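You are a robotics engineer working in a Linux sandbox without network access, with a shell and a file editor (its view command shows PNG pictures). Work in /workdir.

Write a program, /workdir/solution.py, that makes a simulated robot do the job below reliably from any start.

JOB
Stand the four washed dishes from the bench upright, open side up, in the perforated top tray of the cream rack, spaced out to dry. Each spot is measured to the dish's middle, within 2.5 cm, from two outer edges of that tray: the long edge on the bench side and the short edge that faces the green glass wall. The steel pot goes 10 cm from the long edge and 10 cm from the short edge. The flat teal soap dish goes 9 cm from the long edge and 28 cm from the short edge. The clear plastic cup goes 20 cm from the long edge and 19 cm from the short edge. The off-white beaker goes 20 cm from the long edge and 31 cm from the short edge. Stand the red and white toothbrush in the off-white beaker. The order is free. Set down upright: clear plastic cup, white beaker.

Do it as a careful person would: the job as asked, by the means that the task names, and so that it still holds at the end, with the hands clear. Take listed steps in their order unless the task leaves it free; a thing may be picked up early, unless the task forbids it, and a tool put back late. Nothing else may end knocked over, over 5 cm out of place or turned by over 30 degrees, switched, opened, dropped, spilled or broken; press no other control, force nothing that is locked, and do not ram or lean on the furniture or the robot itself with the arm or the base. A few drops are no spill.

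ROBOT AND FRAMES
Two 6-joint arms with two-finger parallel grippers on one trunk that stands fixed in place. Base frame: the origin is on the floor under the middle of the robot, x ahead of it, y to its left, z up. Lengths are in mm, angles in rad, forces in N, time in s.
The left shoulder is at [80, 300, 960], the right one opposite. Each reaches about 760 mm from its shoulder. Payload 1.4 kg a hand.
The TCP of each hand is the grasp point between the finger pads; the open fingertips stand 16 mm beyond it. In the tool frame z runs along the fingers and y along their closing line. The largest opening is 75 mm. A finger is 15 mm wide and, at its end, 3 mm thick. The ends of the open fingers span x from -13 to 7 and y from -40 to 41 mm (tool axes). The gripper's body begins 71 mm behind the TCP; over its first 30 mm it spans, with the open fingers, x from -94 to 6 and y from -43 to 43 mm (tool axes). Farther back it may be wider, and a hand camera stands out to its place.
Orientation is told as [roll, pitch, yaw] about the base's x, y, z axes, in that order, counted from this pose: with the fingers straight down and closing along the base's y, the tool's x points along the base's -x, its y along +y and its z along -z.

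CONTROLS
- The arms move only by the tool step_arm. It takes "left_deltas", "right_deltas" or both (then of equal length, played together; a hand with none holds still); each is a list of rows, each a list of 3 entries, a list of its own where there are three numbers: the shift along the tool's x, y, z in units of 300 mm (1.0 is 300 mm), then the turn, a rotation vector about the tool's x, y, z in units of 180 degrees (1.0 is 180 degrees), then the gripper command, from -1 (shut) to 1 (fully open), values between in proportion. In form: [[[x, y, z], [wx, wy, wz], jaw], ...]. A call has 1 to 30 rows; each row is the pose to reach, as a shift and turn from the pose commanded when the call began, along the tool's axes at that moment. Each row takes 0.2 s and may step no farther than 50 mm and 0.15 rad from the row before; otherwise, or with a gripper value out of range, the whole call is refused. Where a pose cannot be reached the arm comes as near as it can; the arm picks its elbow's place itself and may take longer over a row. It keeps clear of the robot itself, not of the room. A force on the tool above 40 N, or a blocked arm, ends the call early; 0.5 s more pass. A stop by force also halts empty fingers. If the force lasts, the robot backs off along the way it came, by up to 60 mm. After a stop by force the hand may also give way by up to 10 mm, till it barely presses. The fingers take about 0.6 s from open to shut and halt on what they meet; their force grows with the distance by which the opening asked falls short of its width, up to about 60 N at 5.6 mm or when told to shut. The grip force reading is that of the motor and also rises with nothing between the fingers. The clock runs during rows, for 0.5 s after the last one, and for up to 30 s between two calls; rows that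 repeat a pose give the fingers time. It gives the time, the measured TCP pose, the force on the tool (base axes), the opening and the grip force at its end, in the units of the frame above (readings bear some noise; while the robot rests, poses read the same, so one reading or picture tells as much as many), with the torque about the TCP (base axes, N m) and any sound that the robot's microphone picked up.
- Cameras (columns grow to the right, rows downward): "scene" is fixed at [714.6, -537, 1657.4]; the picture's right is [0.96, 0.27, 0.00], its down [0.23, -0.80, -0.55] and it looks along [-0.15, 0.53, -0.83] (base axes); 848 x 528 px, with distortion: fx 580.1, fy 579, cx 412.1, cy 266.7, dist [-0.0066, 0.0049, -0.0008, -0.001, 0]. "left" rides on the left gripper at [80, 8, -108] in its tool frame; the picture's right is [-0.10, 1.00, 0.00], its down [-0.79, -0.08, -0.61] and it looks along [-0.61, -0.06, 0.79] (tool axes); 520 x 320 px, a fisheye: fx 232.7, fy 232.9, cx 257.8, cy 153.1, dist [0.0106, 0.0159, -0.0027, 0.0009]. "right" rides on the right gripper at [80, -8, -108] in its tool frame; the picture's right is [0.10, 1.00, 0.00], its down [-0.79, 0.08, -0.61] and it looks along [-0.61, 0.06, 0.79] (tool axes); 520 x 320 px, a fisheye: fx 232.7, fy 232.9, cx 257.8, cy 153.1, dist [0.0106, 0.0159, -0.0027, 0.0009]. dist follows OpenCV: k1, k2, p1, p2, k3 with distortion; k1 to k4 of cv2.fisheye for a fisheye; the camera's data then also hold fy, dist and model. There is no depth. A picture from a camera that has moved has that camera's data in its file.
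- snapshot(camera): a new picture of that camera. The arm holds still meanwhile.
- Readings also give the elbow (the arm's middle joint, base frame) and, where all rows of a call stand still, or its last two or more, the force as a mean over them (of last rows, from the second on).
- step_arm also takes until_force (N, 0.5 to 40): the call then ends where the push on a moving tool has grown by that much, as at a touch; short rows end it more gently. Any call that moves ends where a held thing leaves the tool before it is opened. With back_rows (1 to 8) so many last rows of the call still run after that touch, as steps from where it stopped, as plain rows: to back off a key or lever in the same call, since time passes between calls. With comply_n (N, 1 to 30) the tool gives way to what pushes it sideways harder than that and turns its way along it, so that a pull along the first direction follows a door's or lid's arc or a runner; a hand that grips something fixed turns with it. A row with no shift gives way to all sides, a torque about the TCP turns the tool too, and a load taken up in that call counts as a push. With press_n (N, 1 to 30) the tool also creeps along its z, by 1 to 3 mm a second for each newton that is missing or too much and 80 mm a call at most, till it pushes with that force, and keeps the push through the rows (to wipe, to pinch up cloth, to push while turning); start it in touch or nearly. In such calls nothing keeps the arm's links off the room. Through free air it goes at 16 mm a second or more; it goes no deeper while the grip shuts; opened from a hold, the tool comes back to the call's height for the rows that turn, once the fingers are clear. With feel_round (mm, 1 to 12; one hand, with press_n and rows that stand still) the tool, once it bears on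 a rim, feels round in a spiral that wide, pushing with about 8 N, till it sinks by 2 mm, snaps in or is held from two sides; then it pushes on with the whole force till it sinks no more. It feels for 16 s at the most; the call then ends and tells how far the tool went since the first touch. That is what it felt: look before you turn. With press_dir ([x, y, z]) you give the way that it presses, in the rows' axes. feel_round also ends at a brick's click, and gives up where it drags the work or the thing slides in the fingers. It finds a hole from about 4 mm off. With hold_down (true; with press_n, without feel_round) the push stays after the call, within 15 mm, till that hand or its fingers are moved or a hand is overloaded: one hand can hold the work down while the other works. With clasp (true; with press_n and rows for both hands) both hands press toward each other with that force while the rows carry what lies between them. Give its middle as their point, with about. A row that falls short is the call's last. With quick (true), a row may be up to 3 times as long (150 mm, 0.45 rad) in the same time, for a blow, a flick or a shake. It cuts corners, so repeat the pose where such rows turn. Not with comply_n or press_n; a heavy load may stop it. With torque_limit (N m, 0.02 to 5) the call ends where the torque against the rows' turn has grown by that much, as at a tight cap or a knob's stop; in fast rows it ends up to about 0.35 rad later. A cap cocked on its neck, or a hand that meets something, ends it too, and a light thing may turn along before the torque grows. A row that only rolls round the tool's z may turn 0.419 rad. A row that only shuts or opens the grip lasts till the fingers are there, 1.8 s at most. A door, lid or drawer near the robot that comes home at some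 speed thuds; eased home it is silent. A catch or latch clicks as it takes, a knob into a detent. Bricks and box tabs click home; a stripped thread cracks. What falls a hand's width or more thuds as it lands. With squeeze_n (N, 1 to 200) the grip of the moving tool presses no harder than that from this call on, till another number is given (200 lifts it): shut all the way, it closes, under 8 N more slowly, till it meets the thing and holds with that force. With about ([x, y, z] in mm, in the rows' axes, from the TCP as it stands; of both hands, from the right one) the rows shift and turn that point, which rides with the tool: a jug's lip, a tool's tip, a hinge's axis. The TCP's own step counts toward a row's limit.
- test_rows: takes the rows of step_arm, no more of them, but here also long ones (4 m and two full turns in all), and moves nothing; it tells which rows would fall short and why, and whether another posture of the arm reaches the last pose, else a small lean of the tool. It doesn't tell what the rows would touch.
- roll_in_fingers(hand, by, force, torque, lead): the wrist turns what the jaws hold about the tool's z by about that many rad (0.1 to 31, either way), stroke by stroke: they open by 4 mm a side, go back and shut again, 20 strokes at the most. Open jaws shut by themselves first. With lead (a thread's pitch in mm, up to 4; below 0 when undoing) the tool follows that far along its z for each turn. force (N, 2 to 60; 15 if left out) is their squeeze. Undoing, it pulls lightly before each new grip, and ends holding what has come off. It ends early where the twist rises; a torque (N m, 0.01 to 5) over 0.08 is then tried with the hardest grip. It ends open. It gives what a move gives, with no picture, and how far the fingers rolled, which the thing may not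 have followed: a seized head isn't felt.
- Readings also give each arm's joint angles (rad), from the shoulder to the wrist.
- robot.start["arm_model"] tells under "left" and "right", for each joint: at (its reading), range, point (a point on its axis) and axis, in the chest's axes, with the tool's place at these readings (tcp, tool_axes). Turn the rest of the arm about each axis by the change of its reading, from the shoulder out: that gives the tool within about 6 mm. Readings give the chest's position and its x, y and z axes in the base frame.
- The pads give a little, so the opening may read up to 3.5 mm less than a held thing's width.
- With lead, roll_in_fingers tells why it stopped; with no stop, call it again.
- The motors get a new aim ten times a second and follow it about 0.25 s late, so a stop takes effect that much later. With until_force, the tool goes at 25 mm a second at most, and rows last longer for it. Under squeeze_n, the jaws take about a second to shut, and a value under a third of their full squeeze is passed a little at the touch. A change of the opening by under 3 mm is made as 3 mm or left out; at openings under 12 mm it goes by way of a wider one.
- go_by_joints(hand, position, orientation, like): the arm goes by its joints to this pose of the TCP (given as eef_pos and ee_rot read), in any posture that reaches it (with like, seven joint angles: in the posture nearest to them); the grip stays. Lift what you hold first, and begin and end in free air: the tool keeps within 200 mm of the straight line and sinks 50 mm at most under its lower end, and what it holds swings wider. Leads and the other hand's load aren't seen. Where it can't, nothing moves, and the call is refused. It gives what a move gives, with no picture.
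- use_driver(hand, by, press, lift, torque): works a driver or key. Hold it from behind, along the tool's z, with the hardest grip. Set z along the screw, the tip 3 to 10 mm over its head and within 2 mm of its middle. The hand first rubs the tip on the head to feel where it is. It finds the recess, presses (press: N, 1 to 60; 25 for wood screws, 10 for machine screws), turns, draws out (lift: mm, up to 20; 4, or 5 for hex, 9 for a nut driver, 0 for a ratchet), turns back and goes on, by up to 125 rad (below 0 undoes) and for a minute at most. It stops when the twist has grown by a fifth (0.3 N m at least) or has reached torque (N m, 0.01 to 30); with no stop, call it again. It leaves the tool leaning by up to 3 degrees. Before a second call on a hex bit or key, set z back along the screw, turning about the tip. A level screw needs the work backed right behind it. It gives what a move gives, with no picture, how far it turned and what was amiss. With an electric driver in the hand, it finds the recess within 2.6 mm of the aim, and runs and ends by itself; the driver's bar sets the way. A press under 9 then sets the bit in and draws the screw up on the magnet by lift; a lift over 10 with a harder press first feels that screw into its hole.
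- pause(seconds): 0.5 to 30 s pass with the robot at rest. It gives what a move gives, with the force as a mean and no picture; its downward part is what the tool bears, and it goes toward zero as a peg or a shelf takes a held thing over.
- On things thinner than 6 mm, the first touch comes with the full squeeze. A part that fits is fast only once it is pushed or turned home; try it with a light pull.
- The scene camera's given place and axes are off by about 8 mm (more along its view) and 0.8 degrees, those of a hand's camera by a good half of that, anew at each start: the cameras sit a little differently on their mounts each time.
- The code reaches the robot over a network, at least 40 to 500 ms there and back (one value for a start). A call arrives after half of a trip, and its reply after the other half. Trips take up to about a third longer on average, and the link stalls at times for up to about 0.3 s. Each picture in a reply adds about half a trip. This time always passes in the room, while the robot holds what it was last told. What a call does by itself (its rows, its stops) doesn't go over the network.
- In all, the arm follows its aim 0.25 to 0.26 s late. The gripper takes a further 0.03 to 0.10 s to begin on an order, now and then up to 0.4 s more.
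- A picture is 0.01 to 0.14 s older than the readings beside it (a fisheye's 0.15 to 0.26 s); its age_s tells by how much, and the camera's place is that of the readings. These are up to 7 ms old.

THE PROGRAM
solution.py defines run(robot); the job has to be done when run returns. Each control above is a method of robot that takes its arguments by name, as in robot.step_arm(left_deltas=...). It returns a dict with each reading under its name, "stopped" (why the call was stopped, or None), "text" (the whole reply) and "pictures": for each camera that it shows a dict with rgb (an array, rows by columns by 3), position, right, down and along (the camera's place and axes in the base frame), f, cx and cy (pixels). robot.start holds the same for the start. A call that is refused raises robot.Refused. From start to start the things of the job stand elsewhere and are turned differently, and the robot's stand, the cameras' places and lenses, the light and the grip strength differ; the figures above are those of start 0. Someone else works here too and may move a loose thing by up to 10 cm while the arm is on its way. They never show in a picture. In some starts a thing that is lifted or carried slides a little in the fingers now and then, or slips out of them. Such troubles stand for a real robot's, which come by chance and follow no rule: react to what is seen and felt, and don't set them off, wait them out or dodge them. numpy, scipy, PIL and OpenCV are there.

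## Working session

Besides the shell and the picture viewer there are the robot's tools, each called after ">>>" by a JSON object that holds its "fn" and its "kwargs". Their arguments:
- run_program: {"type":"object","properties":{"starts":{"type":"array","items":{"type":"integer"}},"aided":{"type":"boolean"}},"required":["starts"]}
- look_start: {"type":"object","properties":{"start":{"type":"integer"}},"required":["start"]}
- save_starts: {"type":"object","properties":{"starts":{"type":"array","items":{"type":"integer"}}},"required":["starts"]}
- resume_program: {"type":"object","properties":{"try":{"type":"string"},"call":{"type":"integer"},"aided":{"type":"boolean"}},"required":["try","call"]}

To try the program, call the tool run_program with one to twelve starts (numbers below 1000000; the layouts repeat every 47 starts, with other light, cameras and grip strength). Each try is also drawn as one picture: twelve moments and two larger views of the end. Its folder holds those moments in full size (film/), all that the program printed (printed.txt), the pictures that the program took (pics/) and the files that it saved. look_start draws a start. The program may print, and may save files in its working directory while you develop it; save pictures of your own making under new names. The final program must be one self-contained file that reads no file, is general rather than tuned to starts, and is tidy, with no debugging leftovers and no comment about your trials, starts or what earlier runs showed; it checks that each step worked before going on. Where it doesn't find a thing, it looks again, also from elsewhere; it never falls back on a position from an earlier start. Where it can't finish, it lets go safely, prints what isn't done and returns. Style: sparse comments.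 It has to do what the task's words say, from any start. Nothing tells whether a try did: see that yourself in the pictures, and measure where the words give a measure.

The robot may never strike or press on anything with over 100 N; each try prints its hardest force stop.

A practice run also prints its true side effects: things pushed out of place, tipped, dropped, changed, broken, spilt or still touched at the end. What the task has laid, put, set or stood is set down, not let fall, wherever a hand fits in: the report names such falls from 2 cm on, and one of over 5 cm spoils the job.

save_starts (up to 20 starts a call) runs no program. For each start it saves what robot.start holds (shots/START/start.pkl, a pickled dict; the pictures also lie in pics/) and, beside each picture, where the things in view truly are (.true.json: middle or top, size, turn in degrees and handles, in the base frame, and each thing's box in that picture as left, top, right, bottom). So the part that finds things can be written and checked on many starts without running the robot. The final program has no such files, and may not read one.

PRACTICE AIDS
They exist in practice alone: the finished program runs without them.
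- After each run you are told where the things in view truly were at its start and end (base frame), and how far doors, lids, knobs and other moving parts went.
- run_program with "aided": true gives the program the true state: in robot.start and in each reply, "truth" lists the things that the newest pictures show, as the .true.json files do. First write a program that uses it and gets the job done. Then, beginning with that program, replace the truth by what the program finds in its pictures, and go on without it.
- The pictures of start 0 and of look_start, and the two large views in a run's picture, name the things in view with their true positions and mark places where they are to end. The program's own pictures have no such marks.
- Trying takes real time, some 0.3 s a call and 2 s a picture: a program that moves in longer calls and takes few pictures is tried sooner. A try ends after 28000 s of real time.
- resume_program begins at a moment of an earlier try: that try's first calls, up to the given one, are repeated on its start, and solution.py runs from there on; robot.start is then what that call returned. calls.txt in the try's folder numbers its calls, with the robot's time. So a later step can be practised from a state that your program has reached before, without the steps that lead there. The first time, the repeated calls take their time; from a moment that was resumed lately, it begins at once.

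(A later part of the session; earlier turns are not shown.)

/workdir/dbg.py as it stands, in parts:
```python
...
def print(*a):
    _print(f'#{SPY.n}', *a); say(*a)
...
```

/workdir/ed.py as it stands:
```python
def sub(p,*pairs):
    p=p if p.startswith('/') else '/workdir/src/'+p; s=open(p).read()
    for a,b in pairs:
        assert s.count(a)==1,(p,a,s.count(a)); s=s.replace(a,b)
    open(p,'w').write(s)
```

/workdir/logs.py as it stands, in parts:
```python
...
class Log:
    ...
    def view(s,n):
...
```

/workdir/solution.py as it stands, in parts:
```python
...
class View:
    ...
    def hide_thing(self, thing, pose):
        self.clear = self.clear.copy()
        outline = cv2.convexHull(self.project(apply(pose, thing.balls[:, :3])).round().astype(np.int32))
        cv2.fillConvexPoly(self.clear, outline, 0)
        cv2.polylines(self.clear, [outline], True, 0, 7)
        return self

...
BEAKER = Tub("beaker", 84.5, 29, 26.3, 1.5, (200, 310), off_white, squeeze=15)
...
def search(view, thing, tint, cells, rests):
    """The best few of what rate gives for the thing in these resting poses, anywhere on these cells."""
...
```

```bash
cd /workdir && sed -n 1150,1661p solution.py
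```

```text
        poses = tray @ shift(x, y, 0) @ turn(Z, yaw) @ lying
        poses[:, Z, 3] = BENCH_Z + thing.foot
        costs = 8 + norm(origin(poses) - origin(pose)) / 60
    on_bench = origin(inverse(tray) @ poses)[:, X] > BENCH_EDGE + (60 if thing is POT else 35)
    return poses, shift(0, 0, LIFT) @ poses, np.where(on_bench | over_tray(pose, tray), costs, np.inf)


def hand_cost(arm, tools, gap, tray, things, extra=None):
    """For each row of tool poses: a cost that grows as joints near their limits and the hand nears things."""
    q = solve_joints(arm.side, tools)
    margin = arm.margin(q).min(1)
    cost = np.where(margin > 0.02, np.maximum(0.25 - margin, 0) * 12, np.inf)
    for part in np.array_split(np.flatnonzero(margin > 0.02), 1 + len(q) // 400):
        room = clearance(arm_balls(arm.side, q[part], gap), tray, things, sink=30).min(1, initial=60)
        if extra:
            room = np.minimum(room, extra(part))
        cost[part] += np.where(room > 3, np.maximum(22 - room, 0) ** 2 / 40, np.inf)
    return cost


def backed_off(tool, distance):
    return tool @ shift(0, 0, -np.asarray(distance, float))


def retreat(thing):
    """How far the hand backs off after letting go: the toothbrush needs room to settle in the beaker."""
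    return 2 * BACK_OFF if thing is BRUSH else BACK_OFF


def pick_costs(arm, thing, pose, arrival, opening, tray, others):
    tools = backed_off((pose @ arrival)[:, None], [0, 15, 35, BACK_OFF])

    def round_thing(part):
        balls = placed(inverse(pose) @ tools[part], hand_balls(arm.side, opening))
        return 3 * (thing.distance(balls[..., :3], hollow=True) - balls[..., 3]).min((1, 2))

    return hand_cost(arm, tools, opening, tray, others, round_thing)


def best_place(plan, held, tray, things):
    """The cheapest destination for a thing that sits in the hand like this: its cost and its two poses."""
    thing, grip = plan.thing, inverse(held)
    others = beside = bystanders(things, thing)
    ends, overs, costs = (destinations(thing, tray, others) if plan.firm
                          else stopovers(plan, things[thing], things[thing] @ grip, tray))
    final = ends @ grip
    tools = np.stack([final, overs @ grip, backed_off(final, 25), backed_off(final, retreat(thing))], 1)
    if thing is BRUSH and plan.firm:
        costs = costs + 2.5 + 9 * (ends[:, :2, X] * final[:, :2, Z]).sum(1)
        beside = {other: pose for other, pose in others.items() if other is not BEAKER}

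    def round_load(part):
        return 10 + clearance(placed(ends[part], thing.balls), tray, beside, sink=40)

    costs = costs + hand_cost(plan.arm, tools, plan.opening, tray, others, round_load)
    return costs.min(), ends[costs.argmin()], overs[costs.argmin()]


def stands(brush):
    return brush is not None and brush[Z, X] < -0.7


def in_beaker(thing, pose):
    return thing is BRUSH and stands(pose)


def lifting(thing, pose):
    """The shift that takes a thing clear of what it rests on or stands in."""
    return shift(62 * ([0, 0, 1] - pose[:3, X])) if in_beaker(thing, pose) else shift(0, 0, LIFT)


def bystanders(things, thing):
    """What stays where it is while this thing is carried."""
    riders = (BEAKER, BRUSH) if thing is BEAKER and stands(things.get(BRUSH)) else (thing,)
    return {other: pose for other, pose in things.items() if other not in riders}


def choose_grasp(arms, thing, tray, things, failed):
    """The cheapest plan for taking the thing to its place, or None. Grasps like the failed ones cost more."""
    others = {other: pose for other, pose in things.items() if other is not thing}
    best, bound = None, np.inf
    for ways, arm in itertools.product(grasps(thing, things[thing]), arms):
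        costs = ways.cost + pick_costs(arm, thing, things[thing], ways.arrival, ways.opening, tray, others)
        for plan in failed:
            if plan.thing is thing and plan.arm is arm:
                costs = costs + 4 * (norm(untwist(plan.held @ ways.shut) / np.repeat([12, 0.3], 3)) < 1)
        for i in np.argsort(costs)[:60]:
            if costs[i] >= bound:
                break
            plan = Plan(thing, arm, ways.arrival[i], inverse(ways.shut[i]), ways.opening, ways.width, ways.firm)
            cost = costs[i] + best_place(plan, plan.held, tray, things)[0]
            if cost < bound:
                best, bound = plan, cost
    return best


# ---------------------------------------------------------------- calibration

# An arm's errors: its joints' offsets, their flex, the twist of the camera on its mount, the tool's shift at home.
ERROR_SPREAD = np.r_[[0.008] * 3, 0.05, 0.04, 0.04, 0.0006, 0.0004, 0.0003, 3, 3, 6, [0.006] * 3, [1.5] * 3]


def viewpoints(arm, target, tray, things):
    """Postures from which the hand's camera sees the target well, each as unlike the earlier ones as can be."""
    q = np.random.default_rng(1).uniform([-1.2, -0.7, 0.7, 0, -1, -1.7], [1.2, 1, 2.6, 1.35, 1, 1.7], (60000, 6))
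    camera = forward(arm.side, q) @ arm.mount
    middle = origin(inverse(camera) @ target)
    reach = norm(middle)
    q = q[(middle @ [0, -0.3, 0.954] > 0.95 * reach) & (reach < 350) & (camera[:, Z, 3] - TRAY_Z > 0.66 * reach)]
    q = q[clearance(arm_balls(arm.side, q, OPEN), tray, things) > 35]
    apart = -norm(q - q.sum(0) / max(len(q), 1))
    for count in range(len(q)):
        chosen = q[apart.argmax()]
        yield chosen
        distance = norm((q - chosen) * [2, 2, 2, 1, 1, 0.6])
        apart = np.minimum(apart, distance) if count else distance


def adjust(arms, tray, sights):
    """Fit the arms' errors and the tray's pose to the cameras' poses over the tray; gives that pose."""
    spread = np.r_[15, 15, 0.02, ERROR_SPREAD, ERROR_SPREAD]
    usual = np.r_[0, 0, 0, arms[0].usual_errors, arms[1].usual_errors]

    def moved(values):
        return tray @ shift(values[0], values[1], 0) @ turn(Z, values[2])

    def misfit(values):
        parts = [(values - usual) / spread]
        for arm, errors in zip(arms, values[3:].reshape(2, -1)):
            mount = arm.given_mount @ twist(errors[9:15])
            parts.append((apply(inverse(mount), PADS) - arm.pads_in_view).ravel() / 0.6)
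            if sights[arm]:
                q, seen = map(np.array, zip(*sights[arm]))
                true = solve_joints(arm.side, moved(values) @ seen @ inverse(mount))
                read, expected = forward(arm.side, np.array([q, readings(arm.side, true, errors)])) @ mount
                parts.append((untwist(inverse(expected) @ read) / np.repeat([1.3, 0.0045], 3)).ravel())
        return np.concatenate(parts)

    values = least_squares(misfit, np.r_[0, 0, 0, arms[0].errors, arms[1].errors], loss="soft_l1", f_scale=2,
                           x_scale=spread, ftol=1e-4).x
    arms[0].errors, arms[1].errors = values[3:].reshape(2, -1)
    return moved(values)


# ---------------------------------------------------------------- the job

FOUND = 0.25
CLEAR_FIT = {DISH: 0.46, CUP: 0.31, BEAKER: 0.33, BRUSH: 0.45, POT: 0.33}
ROUNDS = 22
BRUSH_SWEEP = Tub("the room that the toothbrush may lean into", 165, 68, 0, 0, None, None, None)


class Job:
    def __init__(self, robot):
        self.robot = robot
        self.arms = [Arm(robot, "left", 1), Arm(robot, "right", -1)]
        self.scene = self.first_scene = self.without_arms(View(robot.start["pictures"]["scene"]))
        self.tray = None
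        self.things, self.missing, self.lost, self.not_set_down = {}, list(THINGS), set(), set()
        self.doubts, self.failed = [], []
        self.alarms, self.tries = collections.Counter(), collections.Counter()
        self.strict = True

    def without_arms(self, view):
        for arm in self.arms:
            view.hide(arm_balls(arm.side, arm.joints, arm.gap, upper_arm=True), 8)
        return view

    def look(self):
        view = View(self.robot.snapshot(camera="scene")["pictures"]["scene"]).at(self.scene.pose)
        return self.without_arms(view)

    def obstacles(self):
        things = {**self.things, **(UNSEEN if set(self.missing) - self.lost else {})}
        if stands(things.get(BRUSH)):
            things[BRUSH_SWEEP] = things[BEAKER]
        return things

    def park(self, arm):
        """Draw the arm aside, to where it hides least of the tray and the bench."""
        area = apply(self.tray, grid(np.arange(-130, 480, 20), np.arange(-300, 440, 20), [0, 50]))
        postures = np.array([(arm.side * swing, *rest, 0, 0) for swing in (0.6, 0.3, 0.9, 1.2)
                             for rest in ((-0.1, 1.75, 1.1), (-0.5, 2.15, 0.9), (-0.5, 1.3, 1.2))])
        blank = copy.copy(self.scene)

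        def cost(q):
            balls = arm_balls(arm.side, q, OPEN, upper_arm=True)
            blank.clear = np.ones_like(self.scene.clear)
            hidden = (~blank.hide(balls, 8).sees(area)).sum()
            to_wall = (placed(inverse(self.tray), balls) @ [0, 1, 0, -1]).min() - GLASS_WALL
            return hidden + 30 * norm(q - postures[0]) + 100 * max(60 - to_wall, 0)

        goal = min(postures, key=cost)
        if abs(goal - arm.aim).max() > 0.1:
            try:
                path = route(arm, goal, self.tray, self.obstacles())
            except Setback:
                path = [arm.aim - [0, 0.35, 0, 0, 0, 0], goal]
            arm.follow(path)

    def views(self, arm, target, count):
        for q in itertools.islice(viewpoints(arm, target, self.tray, self.obstacles()), count):
            with contextlib.suppress(Setback):
                arm.follow(route(arm, q, self.tray, self.obstacles()))
                yield arm.look()

    def first_views(self):
        yield self.scene
        for swing in (0, 0.3, 0.6):
            for arm in self.arms:
                arm.follow([np.r_[arm.side * swing, arm.aim[1:]]])
            yield self.look()
            yield from (arm.look() for arm in self.arms)

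    def calibrate(self):
        for arm in self.arms:
            arm.follow([arm.aim - [0, 0.35, 0, 0, 0, 0]])
        self.tray = next((tray for tray in map(find_tray, self.first_views()) if tray is not None), None)
        if self.tray is None:
            raise Setback("the rack's tray is nowhere to be seen")
        for arm in self.arms:
            self.park(arm)
        rough, sights = self.tray, {arm: [] for arm in self.arms}
        for arm in self.arms:
            for view in self.views(arm, self.tray, 14):
                found = register(view, self.tray)
                if found:
                    sights[arm].append((view.joints, found[0]))
                    self.tray = adjust(self.arms, rough, sights)
                if len(sights[arm]) == 7:
                    break
            self.park(arm)
        view = self.look()
        found = register(view, rough) or register(self.scene, rough)
        if not found or min(map(len, sights.values())) < 3:
            raise Setback("the cameras cannot make out the tray's holes")
        self.scene = self.first_scene = view.at(self.tray @ found[0])

    def doubted(self, thing, pose):
        """How often the hand's camera has failed to find the thing at this place."""
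        return sum(other is thing and norm(origin(pose) - origin(place)) < 12 for other, place in self.doubts)

    def locate(self, views, thing, stayed):
        """The likeliest pose of the thing in these pictures, or None. Stayed: merit and pose where it last was."""
        def credit(merit, pose):
            return merit - 0.07 * self.doubted(thing, pose)

        rests = [copy.copy(view) for view in views]
        for rest, other in itertools.product(rests, set(THINGS) - {BRUSH, *self.missing}):
            rest.hide_thing(other, self.things[other])
        tipped = thing in self.things and credit(*stayed) < FOUND + 0.1
        results = [stayed] + [result for rest in rests for result in sightings(rest, thing, self.tray, tipped)]
        for i, (merit, pose) in enumerate(results):
            if len(views) > 1 and merit > FOUND and self.surprising(thing, pose):
                results[i] = agreed_merit(rests, thing, pose, self.tray), pose
        if len(views) > 1 and thing is BRUSH and self.handled_brush():
            results += [standing_brush(views, self.tray, self.things[BEAKER]), *propped_brush(views, self.tray)]
        merit, pose = max(results, key=lambda result: credit(*result))
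        return pose if merit > FOUND else None

    def handled_brush(self):
        return any(plan.thing is BRUSH and plan.width for plan in self.failed) or stands(self.things.get(BRUSH))

    def surprising(self, thing, pose):
        """Whether the thing may have been knocked or dropped to get there."""
        last = self.things.get(thing, pose)
        stayed = upright(pose) == upright(last) and norm(origin(pose) - origin(last)) < 15
        if (stayed and not self.doubted(thing, pose)) or in_beaker(thing, pose):
            return False
        return (not upright(pose) or over_tray(pose, self.tray) or over_tray(last, self.tray)
                or (thing is BRUSH and self.handled_brush()))

    def find(self, *views):
        """Look for the missing things, first for those that seem to be where they last were.

        Gives the surprising poses that only one picture speaks for.
        """
        view, hints = views[0], []
        stayed = {thing: (0, self.tray) for thing in self.missing}
        for thing in set(self.missing) & set(self.things):
            last = self.things[thing]
            if in_beaker(thing, last):
                merit, pose = standing_brush([view], self.tray, self.things[BEAKER])
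            else:
                tint = ground_tint(view, thing, self.tray, over_tray(last, self.tray))
                merit, pose = rate(view, thing, tint, last if thing is BRUSH else settled(thing, last, self.tray))
            stayed[thing] = 1.25 * merit, pose
        order = {thing: (stayed[thing][0] < FOUND + 0.1, thing is CUP, thing is BRUSH) for thing in self.missing}
        for thing in sorted(order, key=order.get):
            pose = self.locate(views, thing, stayed[thing])
            if pose is not None and len(views) == 1 and self.surprising(thing, pose):
                hints.append(pose)
                self.lost.discard(thing)
            elif pose is not None:
                self.things[thing] = pose
                self.missing.remove(thing)
        return hints

    def survey(self):
        """Find all things with the scene camera, and those that it misses with the hands' cameras."""
        view = self.look()
        view.compare(self.first_scene)
        if unchanged(self.scene, view, apply(self.tray, on_floor(HOLES))) < 0.3:
            moved = find_tray(view)
            self.tray = self.tray if moved is None else moved
        self.scene, self.missing = view, list(THINGS)
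        hints = self.find(view)
        places = hints + [self.things[thing] for thing in self.missing if thing in self.things]
        for place in places + list(self.tray @ shift([0, 300, 300, 300], [0, 50, -200, 300], 0)):
            arm = self.arms[int(place[Y, 3] < 0)]
            if set(self.missing) - self.lost:
                for view in self.views(arm, place, 1):
                    self.find(view, self.scene)
                self.park(arm)
        self.lost = set(self.missing)

    def watch(self, arm, scene):
        """Make sure in this scene picture that the things are still where they were."""
        things = self.things
        if arm.load:
            scene.hide_thing(arm.load[0], arm.tool @ arm.load[1])
            things = bystanders(things, arm.load[0])
        for thing, pose in things.items():
            needed = 0.4 - 0.1 * self.alarms[thing]
            if thing not in self.missing and unchanged(self.scene, scene, apply(pose, thing.balls[:, :3])) < needed:
                self.alarms[thing] += 1
                self.missing.append(thing)
                raise Moved(f"the {thing.name} has been moved")

    def facing(self, view, thing, pose):
        return view.facing(apply(pose, thing.anchor[None])[0], self.tray, bystanders(self.things, thing))

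    def travel(self, arm, tool):
        path = route(arm, solve_joints(arm.side, tool), self.tray, bystanders(self.things, arm.load and arm.load[0]))
        arm.follow(path[:18], 22 if arm.load else 36)
        arm.follow(path[18:], 20 if arm.load else 30)

    def approach(self, plan):
        """Bring the open fingers round the thing, taking its pose anew on the way in."""
        arm, thing = plan.arm, plan.thing
        arm.opening = plan.opening
        self.travel(arm, backed_off(self.things[thing] @ plan.arrival, BACK_OFF))
        for distance in (30, 12):
            pose, hand, scene = self.things[thing], arm.look(), self.look()
            self.watch(arm, scene)
            views = [self.facing(view, thing, pose) for view in ((hand, scene) if thing is BRUSH else (hand,))]
            spread = on_ground(thing, pose, 3.5, 2 if thing is BRUSH else 3.5)
            if in_beaker(thing, pose):
                views, spread = [view.hide_thing(BEAKER, self.things[BEAKER]) for view in views], (3, 3, 2, 0.05, 0.05, 0)
            found = fit(views, thing, pose, spread)
            if thing is not BRUSH and not upright(pose):
                other = fit(views, thing, end_for_end(thing, pose, self.tray), spread)
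                if other.quality > found.quality + 0.04:
                    self.things[thing] = other.pose
                    raise Moved(f"the {thing.name} lies the other way round")
            if found.seen > 12 and found.quality < CLEAR_FIT[thing] * 0.75 ** self.doubted(thing, pose):
                self.doubts.append((thing, pose))
                raise Moved(f"the {thing.name} is not where it seemed to be")
            self.things[thing] = found.pose
            tool = found.pose @ plan.arrival
            arm.glide(backed_off(tool, distance))
        if thing is BRUSH and not stands(pose):
            arm.touch_down(tool, 7 if plan.firm else 14)
        else:
            arm.settle()
            arm.glide(tool, 5)
            arm.settle(3)

    def lift(self, plan):
        arm, thing = plan.arm, plan.thing
        arm.grip(0, squeeze_n=thing.squeeze)
        if not max(plan.width - 6, EMPTY) < arm.gap < plan.width + 12:
            raise Setback(f"the fingers missed the {thing.name}")
        arm.load = thing, plan.held
        self.not_set_down.add(thing)
        arm.stay()
        arm.glide(lifting(thing, self.things[thing]) @ backed_off(arm.tool, 10), 6, correct=False)
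        arm.settle(8)
        self.see_load(arm)

    def see_load(self, arm):
        """Take the load's pose in the hand anew from the pictures."""
        thing, held = arm.load
        hand, scene = arm.look(), self.look()
        tool = hand.tool
        views = [self.facing(view, thing, tool @ held) for view in (hand, scene)]
        spread = np.array([4, 1.5, 4, 0.06, 0.08, 0.06])
        near, far = (fit(views, thing, tool @ held, scale * spread, pivot=tool) for scale in (1, 2.5))
        found = far if far.evidence > near.evidence + 2 else near
        if found.quality > (0.4 if thing is BRUSH else 0.22):
            now = inverse(tool) @ found.pose
            arm.load = thing, now @ turn(Z, -heading(inverse(held) @ now) * thing.is_round)
        elif self.strict:
            raise Setback(f"the {thing.name} does not sit in the hand as it should")
        self.watch(arm, scene)

    def destination(self, plan):
        """Where to let go of the load, and the pose just before that."""
        cost, end, over = best_place(plan, plan.arm.load[1], self.tray, self.things)
        if not np.isfinite(cost):
            raise Setback(f"the {plan.thing.name} cannot be set down the way it sits in the hand")
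        return end, over

    def drag(self, plan):
        """Draw the thing nearer under the fingertips."""
        arm, thing = plan.arm, plan.thing
        sink = arm.tool[Z, 3] - 7 - (self.things[thing] @ plan.arrival)[Z, 3]
        self.things[thing] = best_place(plan, plan.held, self.tray, self.things)[1]
        arm.glide(shift(0, 0, -7) @ arm.tool, 4, correct=False)
        arm.glide(shift(0, 0, sink) @ self.things[thing] @ inverse(plan.held), 6, correct=False)
        arm.stay()
        arm.glide(shift(0, 0, HOVER) @ arm.tool, correct=False)

    def set_down(self, plan, end, over):
        arm, thing = plan.arm, plan.thing
        self.travel(arm, over @ inverse(arm.load[1]))
        self.see_load(arm)
        grip = inverse(arm.load[1])
        arm.glide(over @ grip)
        try:
            if in_beaker(thing, end):
                arm.settle()
                arm.glide(shift(0, 0, 40) @ end @ grip, 10)
            arm.touch_down(end @ grip, 10.5)
        except Setback:
            arm.glide(over @ grip, correct=False)
            raise
        self.things[thing], arm.load = end, None
        self.not_set_down.discard(thing)
        arm.grip(plan.opening, rows=4)
        arm.glide(backed_off(arm.tool, 25))
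        arm.glide(backed_off(forward(arm.side, arm.aim), retreat(thing) - 25), 16)

    def withdraw(self, plan):
        """After a setback: put back what the hand still holds, let go and rise clear."""
        arm, thing = plan.arm, plan.thing
        for attempts_left in (2, 1, 0):
            if arm.load:
                with contextlib.suppress(Setback):
                    arm.follow([arm.aim - [0, 0.05, 0, 0, 0, 0]], 10)
                    self.see_load(arm)
                    end = self.things[thing] if attempts_left else settled(thing, arm.tool @ arm.load[1], self.tray)
                    self.set_down(plan, end, lifting(thing, end) @ end)
        arm.load = None
        arm.grip(plan.opening, rows=4)
        arm.stay()
        arm.follow([arm.aim - [0, 0.04, 0, 0, 0, 0]], 10)
        arm.follow([arm.aim + [0, -0.22, 0.12, 0, 0, 0]], 20)

    def fetch(self, plan):
        self.tries[plan.thing] += 1
        self.strict = sum(earlier.thing is plan.thing for earlier in self.failed) < 3
        try:
            self.approach(plan)
            if plan.width:
                self.lift(plan)
                self.set_down(plan, *self.destination(plan))
            else:
                self.drag(plan)
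            if not plan.firm:
                self.failed.append(plan)
        except Setback as setback:
            print(setback)
            if not isinstance(setback, Moved):
                self.failed.append(plan)
            self.strict = False
            self.withdraw(plan)

    def in_place(self, thing, tolerance):
        if thing in self.missing:
            return False
        pose = self.things[thing]
        if thing is BRUSH:
            return stands(pose) and BEAKER not in self.missing and upright(self.things[BEAKER])
        return upright(pose) and norm(origin(pose) - origin(goal_pose(thing, self.tray))) < tolerance

    def done(self, thing, tolerance=18):
        """A thing that has only fallen into its place still has to be picked up and set down."""
        return self.in_place(thing, tolerance) and thing not in self.not_set_down

    def next_plan(self):
        for thing in sorted(THINGS, key=lambda thing: self.tries[thing] // 5):
            ready = thing is not BRUSH or self.in_place(BEAKER, 22)
            if ready and thing not in self.missing and not self.done(thing) and self.tries[thing] < 10:
                plan = choose_grasp(self.arms, thing, self.tray, self.things, self.failed)
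                if plan:
                    return plan
        return None

    def work(self):
        self.calibrate()
        for rounds_left in range(ROUNDS, -1, -1):
            try:
                for arm in self.arms:
                    self.park(arm)
                self.survey()
                plan = rounds_left and self.next_plan()
                if not plan:
                    return
                self.fetch(plan)
            except Setback as setback:
                print(setback)


def run(robot):
    job = Job(robot)
    try:
        job.work()
    except Setback as setback:
        print(setback)
    undone = [thing.name for thing in THINGS if not job.done(thing, 23)]
    print("Not done: " + ", ".join(undone) if undone else "Everything is in place.")
```

```bash
cd /workdir && python3 - <<'E'
from ed import sub
sub('i_job.py',("""                views, spread = [view.hide_thing(BEAKER, self.things[BEAKER]) for view in views], (3, 3, 2, 0.05, 0.05, 0)
""","""                views = [view.hide_thing(BEAKER, self.things[BEAKER]) for view in views]
                spread = 3, 3, 2, 0.05, 0.05, 0
"""))
E
python3 build.py && awk 'length>120{print FILENAME": "FNR": "length}' solution.py
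python3 - <<'E'
import ast,collections,re
s=open('/workdir/solution.py').read(); t=ast.parse(s)
defs=[n.name for n in ast.walk(t) if isinstance(n,(ast.FunctionDef,ast.ClassDef))]
top=[x.id for n in t.body if isinstance(n,ast.Assign) for tg in n.targets for x in ast.walk(tg) if isinstance(x,ast.Name)]
for d in set(defs+top):
    if len(re.findall(r'\b'+d+r'\b',s))<2: print('unused',d)
print([ (i+1,l) for i,l in enumerate(s.split('\n')) if re.search(r'truth|open\(|pickle|dbg|debug|start 0|trial',l)])
E
cp solution.py sol_057.py; cp -r src src_057; sed -n 420,800p solution.py
```

```text
unused run
[(554, 'def edge_fit(view, thing, trials, blur):'), (555, '    """For trial poses near the first: the summed support of the outline\'s runs, and how many are in view."""'), (556, '    pose = trials[0]'), (561, '    pixels = view.project(apply(trials, flat))'), (563, '    runs = (len(trials), -1, RUN, 3)'), (570, 'def silhouette(view, corners, trials):'), (571, '    """For trial poses near the first: pixels all round a convex part."""'), (572, '    hull = corners[cv2.convexHull(view.project(apply(trials[0], corners)).astype(np.float32), returnPoints=False)[:, 0]]'), (574, '    return view.project(apply(trials, points.reshape(-1, 3))).astype(np.float32)'), (586, 'def red_fit(view, brush, trials, _):'), (590, '    heads = np.array([area_sum(view, maps, silhouette(view, head, trials)) for head in brush.heads])'), (593, '        cv2.fillConvexPoly(maps, silhouette(view, part, trials[:1])[0].round().astype(np.int32), 0)'), (594, '    sums = heads[best, np.arange(len(trials))] + area_sum(view, maps, silhouette(view, brush.band, trials))'), (606, 'def tint_fit(view, tint, points, trials):'), (607, '    pixels = view.project(apply(trials, points))'), (629, '    def support(trials, blur):'),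 (630, '        total, seen = sum(np.array(match(view, thing, trials, blur)) for view in views)'), (636, '        trials = poses(samples)'), (637, '        merit = support(trials, COARSE if step < 1 + len(free) // 2 else FINE)[2] - firmness * (samples ** 2).sum(1)'), (639, '            merit += 6 * tint_fit(views[0], tint, thing.body, trials)'), (671, '        trials = cells[tiles == tile] @ rest'), (672, '        trials = np.roll(trials, len(trials) // 2, 0)'), (673, '        total, seen = edge_fit(view, thing, trials, COARSE)'), (674, '        merit = (total + 0.3) / (seen + 4) * np.sqrt(tint_fit(view, tint, thing.body, trials))'), (675, '        rough.append((merit.max(), trials[merit.argmax()]))'), (737, '    trials = brush_in(beaker, *grid(np.radians(np.arange(0, 360, 4)), np.radians([20, 23, 26, 28]), [0]).T)'), (741, '        head, body = (tint_fit(view, tint, points, trials) for points in (BRUSH.head, BRUSH.body))'), (743, '    return 0.6 * merit.max(), trials[merit.argmax()]'), (1029, '            trials = np.vstack([best, a + 0.5 * (b - c) + 0.2 * 0.78 ** step * random.normal(size=a.shape)])'), (1030, '            best = trials[np.argsort(cost(trials))[:6]]')]
        outward = (far - core) / norm(far - core)[:, None]
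        return np.c_[core + radius * outward, np.full(count, z)], np.c_[outward, np.zeros(count)]

    def outline(self, eye):
        """Runs of points on the edges seen from the eye, and their directions, in the vessel's frame."""
        rim, outward = (part.reshape(-1, RUN, 3) for part in self.ring(64, self.top, self.height))
        foot = self.ring(64, self.foot, 1.0)[0].reshape(-1, RUN, 3)
        facing = ((eye - rim) * (outward - [0, 0, np.tan(self.flare)])).sum((1, 2)) > 0
        along = np.cross([0, 0, 1], outward)
        if not self.is_round:
            near = ((eye - rim) * outward).sum((1, 2)) > 0
            outer = np.where(near[:, None, None], rim - [0, 0, 4], rim - [0, 0, 1.5])
            return np.vstack([outer, rim - self.lip * outward - [0, 0, 1]]), np.vstack([along, along])
        into, under = eye[Z] > self.height, eye[Z] < 0
        points = [(rim - into * facing[:, None, None] * self.lip * outward)[facing | into], foot[facing | under]]
        directions = [along[facing | into], along[facing | under]]
        grazing = self.foot + eye[Z] * np.tan(self.flare)
        if norm(eye[:2]) > 1.05 * abs(grazing):
            for sign in (-1, 1):
                angle = np.arctan2(eye[Y], eye[X]) + sign * np.arccos(grazing / norm(eye[:2]))
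                z = np.linspace(0.1, 0.92, 3 * RUN) * self.height
                side = np.stack([self.radius(z) * np.cos(angle), self.radius(z) * np.sin(angle), z], -1)
                points.append(side.reshape(-1, RUN, 3))
                directions.append(np.gradient(side, axis=0).reshape(-1, RUN, 3))
        return np.vstack(points), np.vstack(directions)

    def distance(self, points, hollow=False):
        beside = norm(np.maximum(abs(points[..., :2]) - self.core, 0)) - self.radius(points[..., Z])
        if hollow:
            beside = np.where(points[..., Z] > 3, abs(beside + self.lip / 2) - self.lip / 2, beside)
        above = abs(points[..., Z] - self.height / 2) - self.height / 2
        return np.hypot(np.maximum(beside, 0), np.maximum(above, 0)) + np.minimum(np.maximum(beside, above), 0)


def rod(start, end, radius):
    x, angle = grid([start, end], np.radians(np.arange(0, 360, 30))).T
    return np.stack([x, radius * np.cos(angle), radius * np.sin(angle)], -1)


class Brush:
    """The toothbrush lying along x, head at -x; its origin is under its middle."""

    name, is_round, height, size, shading, squeeze = "toothbrush", False, 10.0, 88.0, 0.4, 25
    axis_z = 4.7
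    anchor = np.array([14.5, 0, axis_z])
    head = grid(np.linspace(-83, -63, 6), [2], [axis_z])
    body = np.vstack([grid(np.linspace(0, 29, 8), [0], [axis_z]), head])
    balls = np.c_[grid(np.linspace(-82, 83, 16), [0], [axis_z]), np.full(16, axis_z)]
    rests, tipped = turn(Z, np.radians(np.arange(0, 360, 4))) @ shift(-anchor[X], 0, 0), []

    corners = np.vstack([grid([-87.5, -57.5], [-1.2, 2.2], [-4.5, 4.5]), grid([-86.5, -58.5], [-1.2, 2.2], [-5.5, 5.5]),
                         grid([-86.5, -58.5], [-2.2], [-4.5, 4.5]), grid([-85, -60], [12], [-4.7, 4.7])])
    heads = apply(shift(0, 0, axis_z) @ turn(X, np.radians([0, 90, 180, 270])), corners)
    neck, band = rod(-57, -3, 3) + [0, 0, axis_z], rod(-3, 32, 5) + [0, 0, axis_z]
    stretches = (-84, -62, 4, 7), (-55, -8, 0, 3), (0, 13, 0, 4.7), (17, 30, 0, 4.7), (38, 82, 0, 4.5)

    @staticmethod
    def tint(light, warm, green):
        return ramp(warm, 0.03, 0.15) * ramp(-green, 0.04, 0.14)

    def outline(self, eye):
        across = np.array([0, self.axis_z - eye[Z], eye[Y]])
        across /= norm(across)
        points, directions = [], []
        for start, end, aside, radius in self.stretches:
            for sign in (-1, 1):
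                points.append(grid(np.linspace(start, end, RUN), [aside], [self.axis_z]) + sign * radius * across)
                directions.append(np.tile([1.0, 0, 0], (RUN, 1)))
        for x in (-87, -59, -3, 32, 87):
            points.append([x, 0, self.axis_z] + np.linspace(-2.5, 2.5, RUN)[:, None] * across)
            directions.append(np.tile(across, (RUN, 1)))
        return np.array(points), np.array(directions)

    def distance(self, points, hollow=False):
        return norm(np.maximum(abs(points - [0, 0, self.axis_z]) - [82, 0, 0], 0)) - 6


class Clutter:
    """Stands for whatever may be on the bench or in the tray without having been seen."""

    size = 50.0

    def distance(self, points):
        return points[..., Z] - 2 * self.size


class Fingers:
    """The open fingers as the hand's own camera sees them, in the tool's frame."""

    shading = 1.0
    corners = np.array([(-55, 3.7, -34.5), (-34, 1.9, -12), (-7, 0.7, TIP), (7, 0.3, TIP), (7, 2.2, TIP),
                        (7, 7.3, -13.5), (7, 18.8, -40.5), (7, 22.6, -50.5)]) + [0, OPEN / 2, 0]

    def outline(self, eye):
        sides = np.diff(self.corners, axis=0)
        points = self.corners[:-1, None] + np.linspace(0.15, 0.85, RUN)[:, None] * sides[:, None]
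        points = np.vstack([points, points * [1, -1, 1]])
        directions = np.gradient(points, axis=1)
        return points, directions / norm(directions)[..., None]


def dark_steel(light, warm, green):
    return ramp(-light, 0.25, 0.55) * ramp(warm, -0.03, 0.01) * ramp(-warm, -0.28, -0.18) * ramp(-green, -0.08, -0.04)


def teal(light, warm, green):
    return ramp(-warm, 0.1, 0.18) * ramp(green, 0.02, 0.05) * ramp(warm, -0.55, -0.42)


def faint_blue(light, warm, green):
    return ramp(-warm, 0.015, 0.045) * ramp(warm, -0.18, -0.12)


def off_white(light, warm, green):
    return ramp(warm, 0.03, 0.08) * ramp(-warm, -0.35, -0.25) * ramp(green, -0.02, 0.01)


POT = Tub("steel pot", 51.5, 68, 64, 1.5, (100, 100), dark_steel, squeeze=50, tinted=(0.92, 0.97))
DISH = Tub("soap dish", 17, 30, 24, 5, (90, 280), teal, squeeze=25, core=(12.7, 31.8))
CUP = Tub("clear cup", 70.5, 30.5, 22.3, 0.5, (200, 190), faint_blue, squeeze=7)
BEAKER = Tub("beaker", 84.5, 29, 26.3, 1.5, (200, 310), off_white, squeeze=15)
BRUSH = Brush()
THINGS = (DISH, CUP, BEAKER, BRUSH, POT)
UNSEEN = {Clutter(): shift(0, 0, BENCH_Z)}


# ---------------------------------------------------------------- finding things

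COARSE, FINE = 2.0, 0.9
Fit = collections.namedtuple("Fit", "pose quality seen evidence")
BENCH_CELLS = shift(grid(np.arange(BENCH_EDGE, 540, 4), np.arange(-450, 560, 4), [BENCH_Z - TRAY_Z]))
TRAY_CELLS = shift(grid(np.arange(-120, 121, 4), np.arange(-176, 177, 4), [0]))


def edge_fit(view, thing, trials, blur):
    """For trial poses near the first: the summed support of the outline's runs, and how many are in view."""
    pose = trials[0]
    points, directions = thing.outline(origin(inverse(pose) @ view.pose))
    flat = points.reshape(-1, 3)
    along = view.project(apply(pose, flat + 0.3 * directions.reshape(-1, 3))) - view.project(apply(pose, flat))
    along = (along / (norm(along)[:, None] + 1e-9)).astype(np.float32)
    pixels = view.project(apply(trials, flat))
    across, down = (view.sample(image, pixels) for image in view.edges(blur, thing.shading))
    runs = (len(trials), -1, RUN, 3)
    normal = norm((across * along[:, 1:] - down * along[:, :1]).reshape(runs).mean(2))
    tangent = norm((across * along[:, :1] + down * along[:, 1:]).reshape(runs)).mean(2)
    seen = view.sample(view.clear, pixels).reshape(runs[:3]).min(2)
    return (np.maximum(normal - 0.5 * tangent, 0) * seen).sum(1), seen.sum(1)


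def silhouette(view, corners, trials):
    """For trial poses near the first: pixels all round a convex part."""
    hull = corners[cv2.convexHull(view.project(apply(trials[0], corners)).astype(np.float32), returnPoints=False)[:, 0]]
    points = hull[:, None] + np.arange(3)[:, None] / 3 * (np.roll(hull, -1, 0) - hull)[:, None]
    return view.project(apply(trials, points.reshape(-1, 3))).astype(np.float32)


def area_sum(view, image, rings):
    """The image summed inside each ring of pixels."""
    centres = rings.mean(1, keepdims=True)
    spokes, chords = rings - centres, np.roll(rings, -1, 1) - np.roll(rings, 1, 1)
    areas = np.maximum(spokes[..., :1] * chords[..., 1:] - spokes[..., 1:] * chords[..., :1], 0) / 4
    means = sum(view.sample(image, centres + ((step + 0.5) / 8) ** 0.5 * spokes) for step in range(8)) / 8
    return (means * areas).sum(1)


def red_fit(view, brush, trials, _):
    """Like edge_fit, but by what is red, less what is not, within the toothbrush's head (any way up) and band."""
    seen = np.maximum(view.red, view.clear)
    maps = np.dstack([2 * view.red - seen, seen]).astype(np.float32)
    heads = np.array([area_sum(view, maps, silhouette(view, head, trials)) for head in brush.heads])
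    best = heads[..., 0].argmax(0)
    for part in (brush.heads[best[0]], brush.neck):
        cv2.fillConvexPoly(maps, silhouette(view, part, trials[:1])[0].round().astype(np.int32), 0)
    sums = heads[best, np.arange(len(trials))] + area_sum(view, maps, silhouette(view, brush.band, trials))
    return sums.T / (60 if view.fisheye else 25)


def tint_map(view, thing, cells):
    """How far each pixel has the thing's colour, judged against the colour of the ground at these cells."""
    smooth = cv2.GaussianBlur(view.channels, (0, 0), 1.0)
    pixels = view.project(origin(cells))[view.sees(origin(cells))]
    ground = np.median(view.sample(smooth, pixels), 0) if len(pixels) > 200 else np.median(smooth, (0, 1))
    return thing.tint(*np.moveaxis(smooth - ground, -1, 0)).astype(np.float32)


def tint_fit(view, tint, points, trials):
    pixels = view.project(apply(trials, points))
    seen = view.sample(view.clear, pixels)
    return (view.sample(tint, pixels) * seen).sum(1) / (0.2 * seen.sum(1) + 0.8 * len(points))


def fit(views, thing, pose, spread, tint=None, pivot=None, firmness=0.25):
    """The pose near the given one whose outline fits best. Spread: shifts and turns about the pivot frame.

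    Quality is the outline's mean support (0 to 1), seen the number of its runs in view.
    """
    spread = np.asarray(spread, float)
    free = np.flatnonzero(spread)
    if pivot is None:
        pivot = shift(apply(pose, thing.anchor[None])[0])
    inner = inverse(pivot) @ pose
    match = red_fit if thing is BRUSH and tint is None else edge_fit

    def poses(samples):
        changes = np.zeros((len(samples), 6))
        changes[:, free] = samples * spread[free]
        return pivot @ twist(changes) @ inner

    def support(trials, blur):
        total, seen = sum(np.array(match(view, thing, trials, blur)) for view in views)
        return (total + 0.3) / (seen + 2), seen, total - 0.15 * seen

    random = np.random.default_rng(0)
    samples = np.vstack([np.zeros(len(free)), random.normal(size=(600 * len(free), len(free)))])
    for step in range(5 + 2 * len(free)):
        trials = poses(samples)
        merit = support(trials, COARSE if step < 1 + len(free) // 2 else FINE)[2] - firmness * (samples ** 2).sum(1)
        if tint is not None:
            merit += 6 * tint_fit(views[0], tint, thing.body, trials)
        elite = samples[np.argsort(-merit)[:10 * len(free)]]
        a, b, c = elite[(random.random((3, 70 * len(free))) ** 2 * len(elite)).astype(int)]
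        samples = np.vstack([elite, a + 0.5 * (b - c) * random.random((len(a), 1))
                             + 0.2 * 0.7 ** step * random.normal(size=a.shape)])
    final = poses(samples[:1])
    return Fit(final[0], *(value[0] for value in support(final, FINE)))


def upright(pose):
    return pose[Z, Z] > 0.9


def on_ground(thing, pose, spread, rise=0):
    """The spread for fitting a thing that rests on something level."""
    return spread, spread, rise, 0, 0, 0 if thing.is_round and upright(pose) else spread / 70


def rate(view, thing, tint, guess):
    """Merit and pose of the best fit near a guess, judged by outline and colour."""
    found = fit([view], thing, guess, on_ground(thing, guess, 3), tint)
    return found.quality * np.sqrt(tint_fit(view, tint, thing.body, found.pose[None])[0]), found.pose


def search(view, thing, tint, cells, rests):
    """The best few of what rate gives for the thing in these resting poses, anywhere on these cells."""
    probes = thing.anchor[None] if thing is BRUSH else thing.body
    colour = tint_fit(view, tint, probes - thing.anchor * [1, 1, 0], cells)
    cells = cells[colour > (0.4 if thing is DISH else 0.18)]
    tiles = np.floor(origin(cells)[:, :2] / 60) @ [1, 100]
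    rough = []
    for tile, rest in itertools.product(np.unique(tiles), rests):
        trials = cells[tiles == tile] @ rest
        trials = np.roll(trials, len(trials) // 2, 0)
        total, seen = edge_fit(view, thing, trials, COARSE)
        merit = (total + 0.3) / (seen + 4) * np.sqrt(tint_fit(view, tint, thing.body, trials))
        rough.append((merit.max(), trials[merit.argmax()]))
    results = []
    for _, guess in sorted(rough, key=lambda result: -result[0]):
        if len(results) < 3 and all(norm(origin(guess) - origin(pose)) > 12 for _, pose in results):
            results.append(rate(view, thing, tint, guess))
    return results


def over_tray(pose, tray):
    return (abs(origin(inverse(tray) @ pose)[:2]) < TRAY_HALF).all()


def settled(thing, pose, tray):
    """The pose, moved up or down till the thing rests on the bench or the tray."""
    lowest = (apply(pose, thing.balls[:, :3])[:, Z] - thing.balls[:, 3]).min()
    return shift(0, 0, (TRAY_Z if over_tray(pose, tray) else BENCH_Z) - lowest) @ pose


def end_for_end(tub, pose, tray):
    """The pose of a tub that lies in the same place, but with its mouth the other way."""
    middle = shift(apply(pose, tub.anchor[None])[0])
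    return settled(tub, middle @ turn(Z, np.pi) @ inverse(middle) @ pose, tray)


def ground_tint(view, thing, tray, in_tray, tipped=False):
    """The thing's colour map. In the tray or on its side it has changed the picture; on its side it looks paler."""
    tint = tint_map(view, thing, tray @ BENCH_CELLS)
    if in_tray:
        tint = np.maximum(tint, tint_map(view, thing, tray @ TRAY_CELLS)) * view.changed
    return np.maximum(tint, 0.7 * view.changed) * view.changed if tipped and not view.fisheye else tint


def sightings(view, thing, tray, tipped):
    """Merits and poses for the thing on the bench or in the tray, if asked also on its side."""
    results = []
    for cells in (BENCH_CELLS, TRAY_CELLS):
        results += search(view, thing, ground_tint(view, thing, tray, cells is TRAY_CELLS), tray @ cells, thing.rests)
        if tipped and len(thing.tipped):
            tint = ground_tint(view, thing, tray, cells is TRAY_CELLS, tipped)
            results += [(0.9 * merit, pose) for merit, pose in search(view, thing, tint, tray @ cells, thing.tipped)]
    return results


def agreed_merit(views, thing, pose, tray):
    """A merit that is high only if every picture that shows the place speaks for the pose."""
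    merits, shares = [], []
    for view in views:
        view = view.facing(apply(pose, thing.anchor[None])[0], tray, {})
        tint = ground_tint(view, thing, tray, over_tray(pose, tray), not upright(pose))
        merits.append(rate(view, thing, tint, pose)[0])
        shares.append(view.sees(apply(pose, thing.body)).mean() ** 2 + 0.01)
    return np.exp(np.average(np.log(np.array(merits) + 0.01), weights=shares))


def brush_in(beaker, yaw, lean, spin):
    """The toothbrush with its handle's end on the beaker's bottom."""
    return (beaker @ turn(Z, yaw) @ shift(-42 * np.tan(lean), 0, 5) @ turn(Y, np.pi / 2 + lean) @ turn(X, spin)
            @ shift(-87, 0, -BRUSH.axis_z))


def standing_brush(views, tray, beaker):
    """Merit and pose of the toothbrush leaning in the beaker, found by its red head."""
    trials = brush_in(beaker, *grid(np.radians(np.arange(0, 360, 4)), np.radians([20, 23, 26, 28]), [0]).T)
    merit = np.inf
    for view in views:
        tint = ground_tint(view, BRUSH, tray, over_tray(beaker, tray))
        head, body = (tint_fit(view, tint, points, trials) for points in (BRUSH.head, BRUSH.body))
        merit = np.minimum(merit, head + 0.2 * body)
    return 0.6 * merit.max(), trials[merit.argmax()]


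def propped_brush(views, tray):
    """Merits and poses for the toothbrush at any slant, its head and band where both pictures show red."""
    axes = np.arange(-170, 440, 4), np.arange(-230, 330, 4), np.arange(-16, 90, 4)
    points = apply(tray, grid(*axes)).reshape(*map(len, axes), 3)
    red = np.min([view.sample(view.red * view.clear, view.project(points)) for view in views], 0) > 0.5
    labels = ndimage.label(red, np.ones((3, 3, 3)))[0]
    spots = [points[labels == label].mean(0) for label, _ in collections.Counter(labels[red]).most_common(5)]
    for head, band in itertools.permutations(spots, 2):
        way = band - head
        if abs(norm(way) - 87) < 15 and abs(way[Z]) < 55:
            yaw, slant = np.arctan2(way[Y], way[X]), np.arcsin(way[Z] / norm(way))
            middle = shift((head + band) / 2) @ turn(Z, yaw) @ turn(Y, -slant)
            pose = fit(views, BRUSH, middle @ shift(29, 0, -BRUSH.axis_z), (3, 3, 3, 0, 0.04, 0.04), pivot=middle).pose
            yield agreed_merit(views, BRUSH, pose, tray), pose


def unchanged(before, after, points):
    """The share of the earlier picture's edges round these points that are still there; 1 if they are hidden."""
    region = np.zeros_like(before.clear)
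    cv2.fillConvexPoly(region, cv2.convexHull(before.project(points).round().astype(np.int32)), 1)
    region = (cv2.dilate(region, np.ones((5, 5), np.uint8)) & before.clear & after.clear) > 0
    old, new = (np.stack(view.edges(1.4, 0.4))[:, region] for view in (before, after))
    weight = (old ** 2).sum((0, 2))
    return ((weight * (old * new).sum((0, 2))).sum() + 2) / ((weight ** 2).sum() + 2)


# ---------------------------------------------------------------- moving an arm

class Setback(Exception):
    """A step did not work out; the job goes on from a fresh look."""


class Moved(Setback):
    """A thing is no longer where it was."""


HOME = np.array([0, 0.466, 1.628, 1.045, 0, 0])
EMPTY = 0.5
PADS = np.array([[-5.0, -40, -12], [-5, 40, -12]])
FRICTION = np.radians([0.14, 0.2, 0.25, 0.22, 0.2, 0.2])
FRICTION_PER_TORQUE = np.radians([0, 0.05, 0.03, 0.05, 0, 0])


def gravity_torques(side, q):
    frames = link_frames(side, q)
    out = np.stack([np.cos(q[..., 0]), np.sin(q[..., 0]), 0 * q[..., 0]], -1)
    shoulder, elbow, end, _, hand = ((origin(frame) * out).sum(-1) / 100
                                     for frame in frames[:-1] + (frames[-1] @ shift(-40, 0, -110),))
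    return np.stack([0 * hand, 1.2 * elbow + 0.9 * end + hand - 3.1 * shoulder, 0.9 * end + hand - 1.9 * elbow,
                     hand - end, 0 * hand, 0 * hand], -1)


def joint_errors(side, q, errors):
    """Six offsets, and three joints that flex under gravity."""
    return errors[:6] + np.r_[0, errors[6:9], 0, 0] * gravity_torques(side, q)
```

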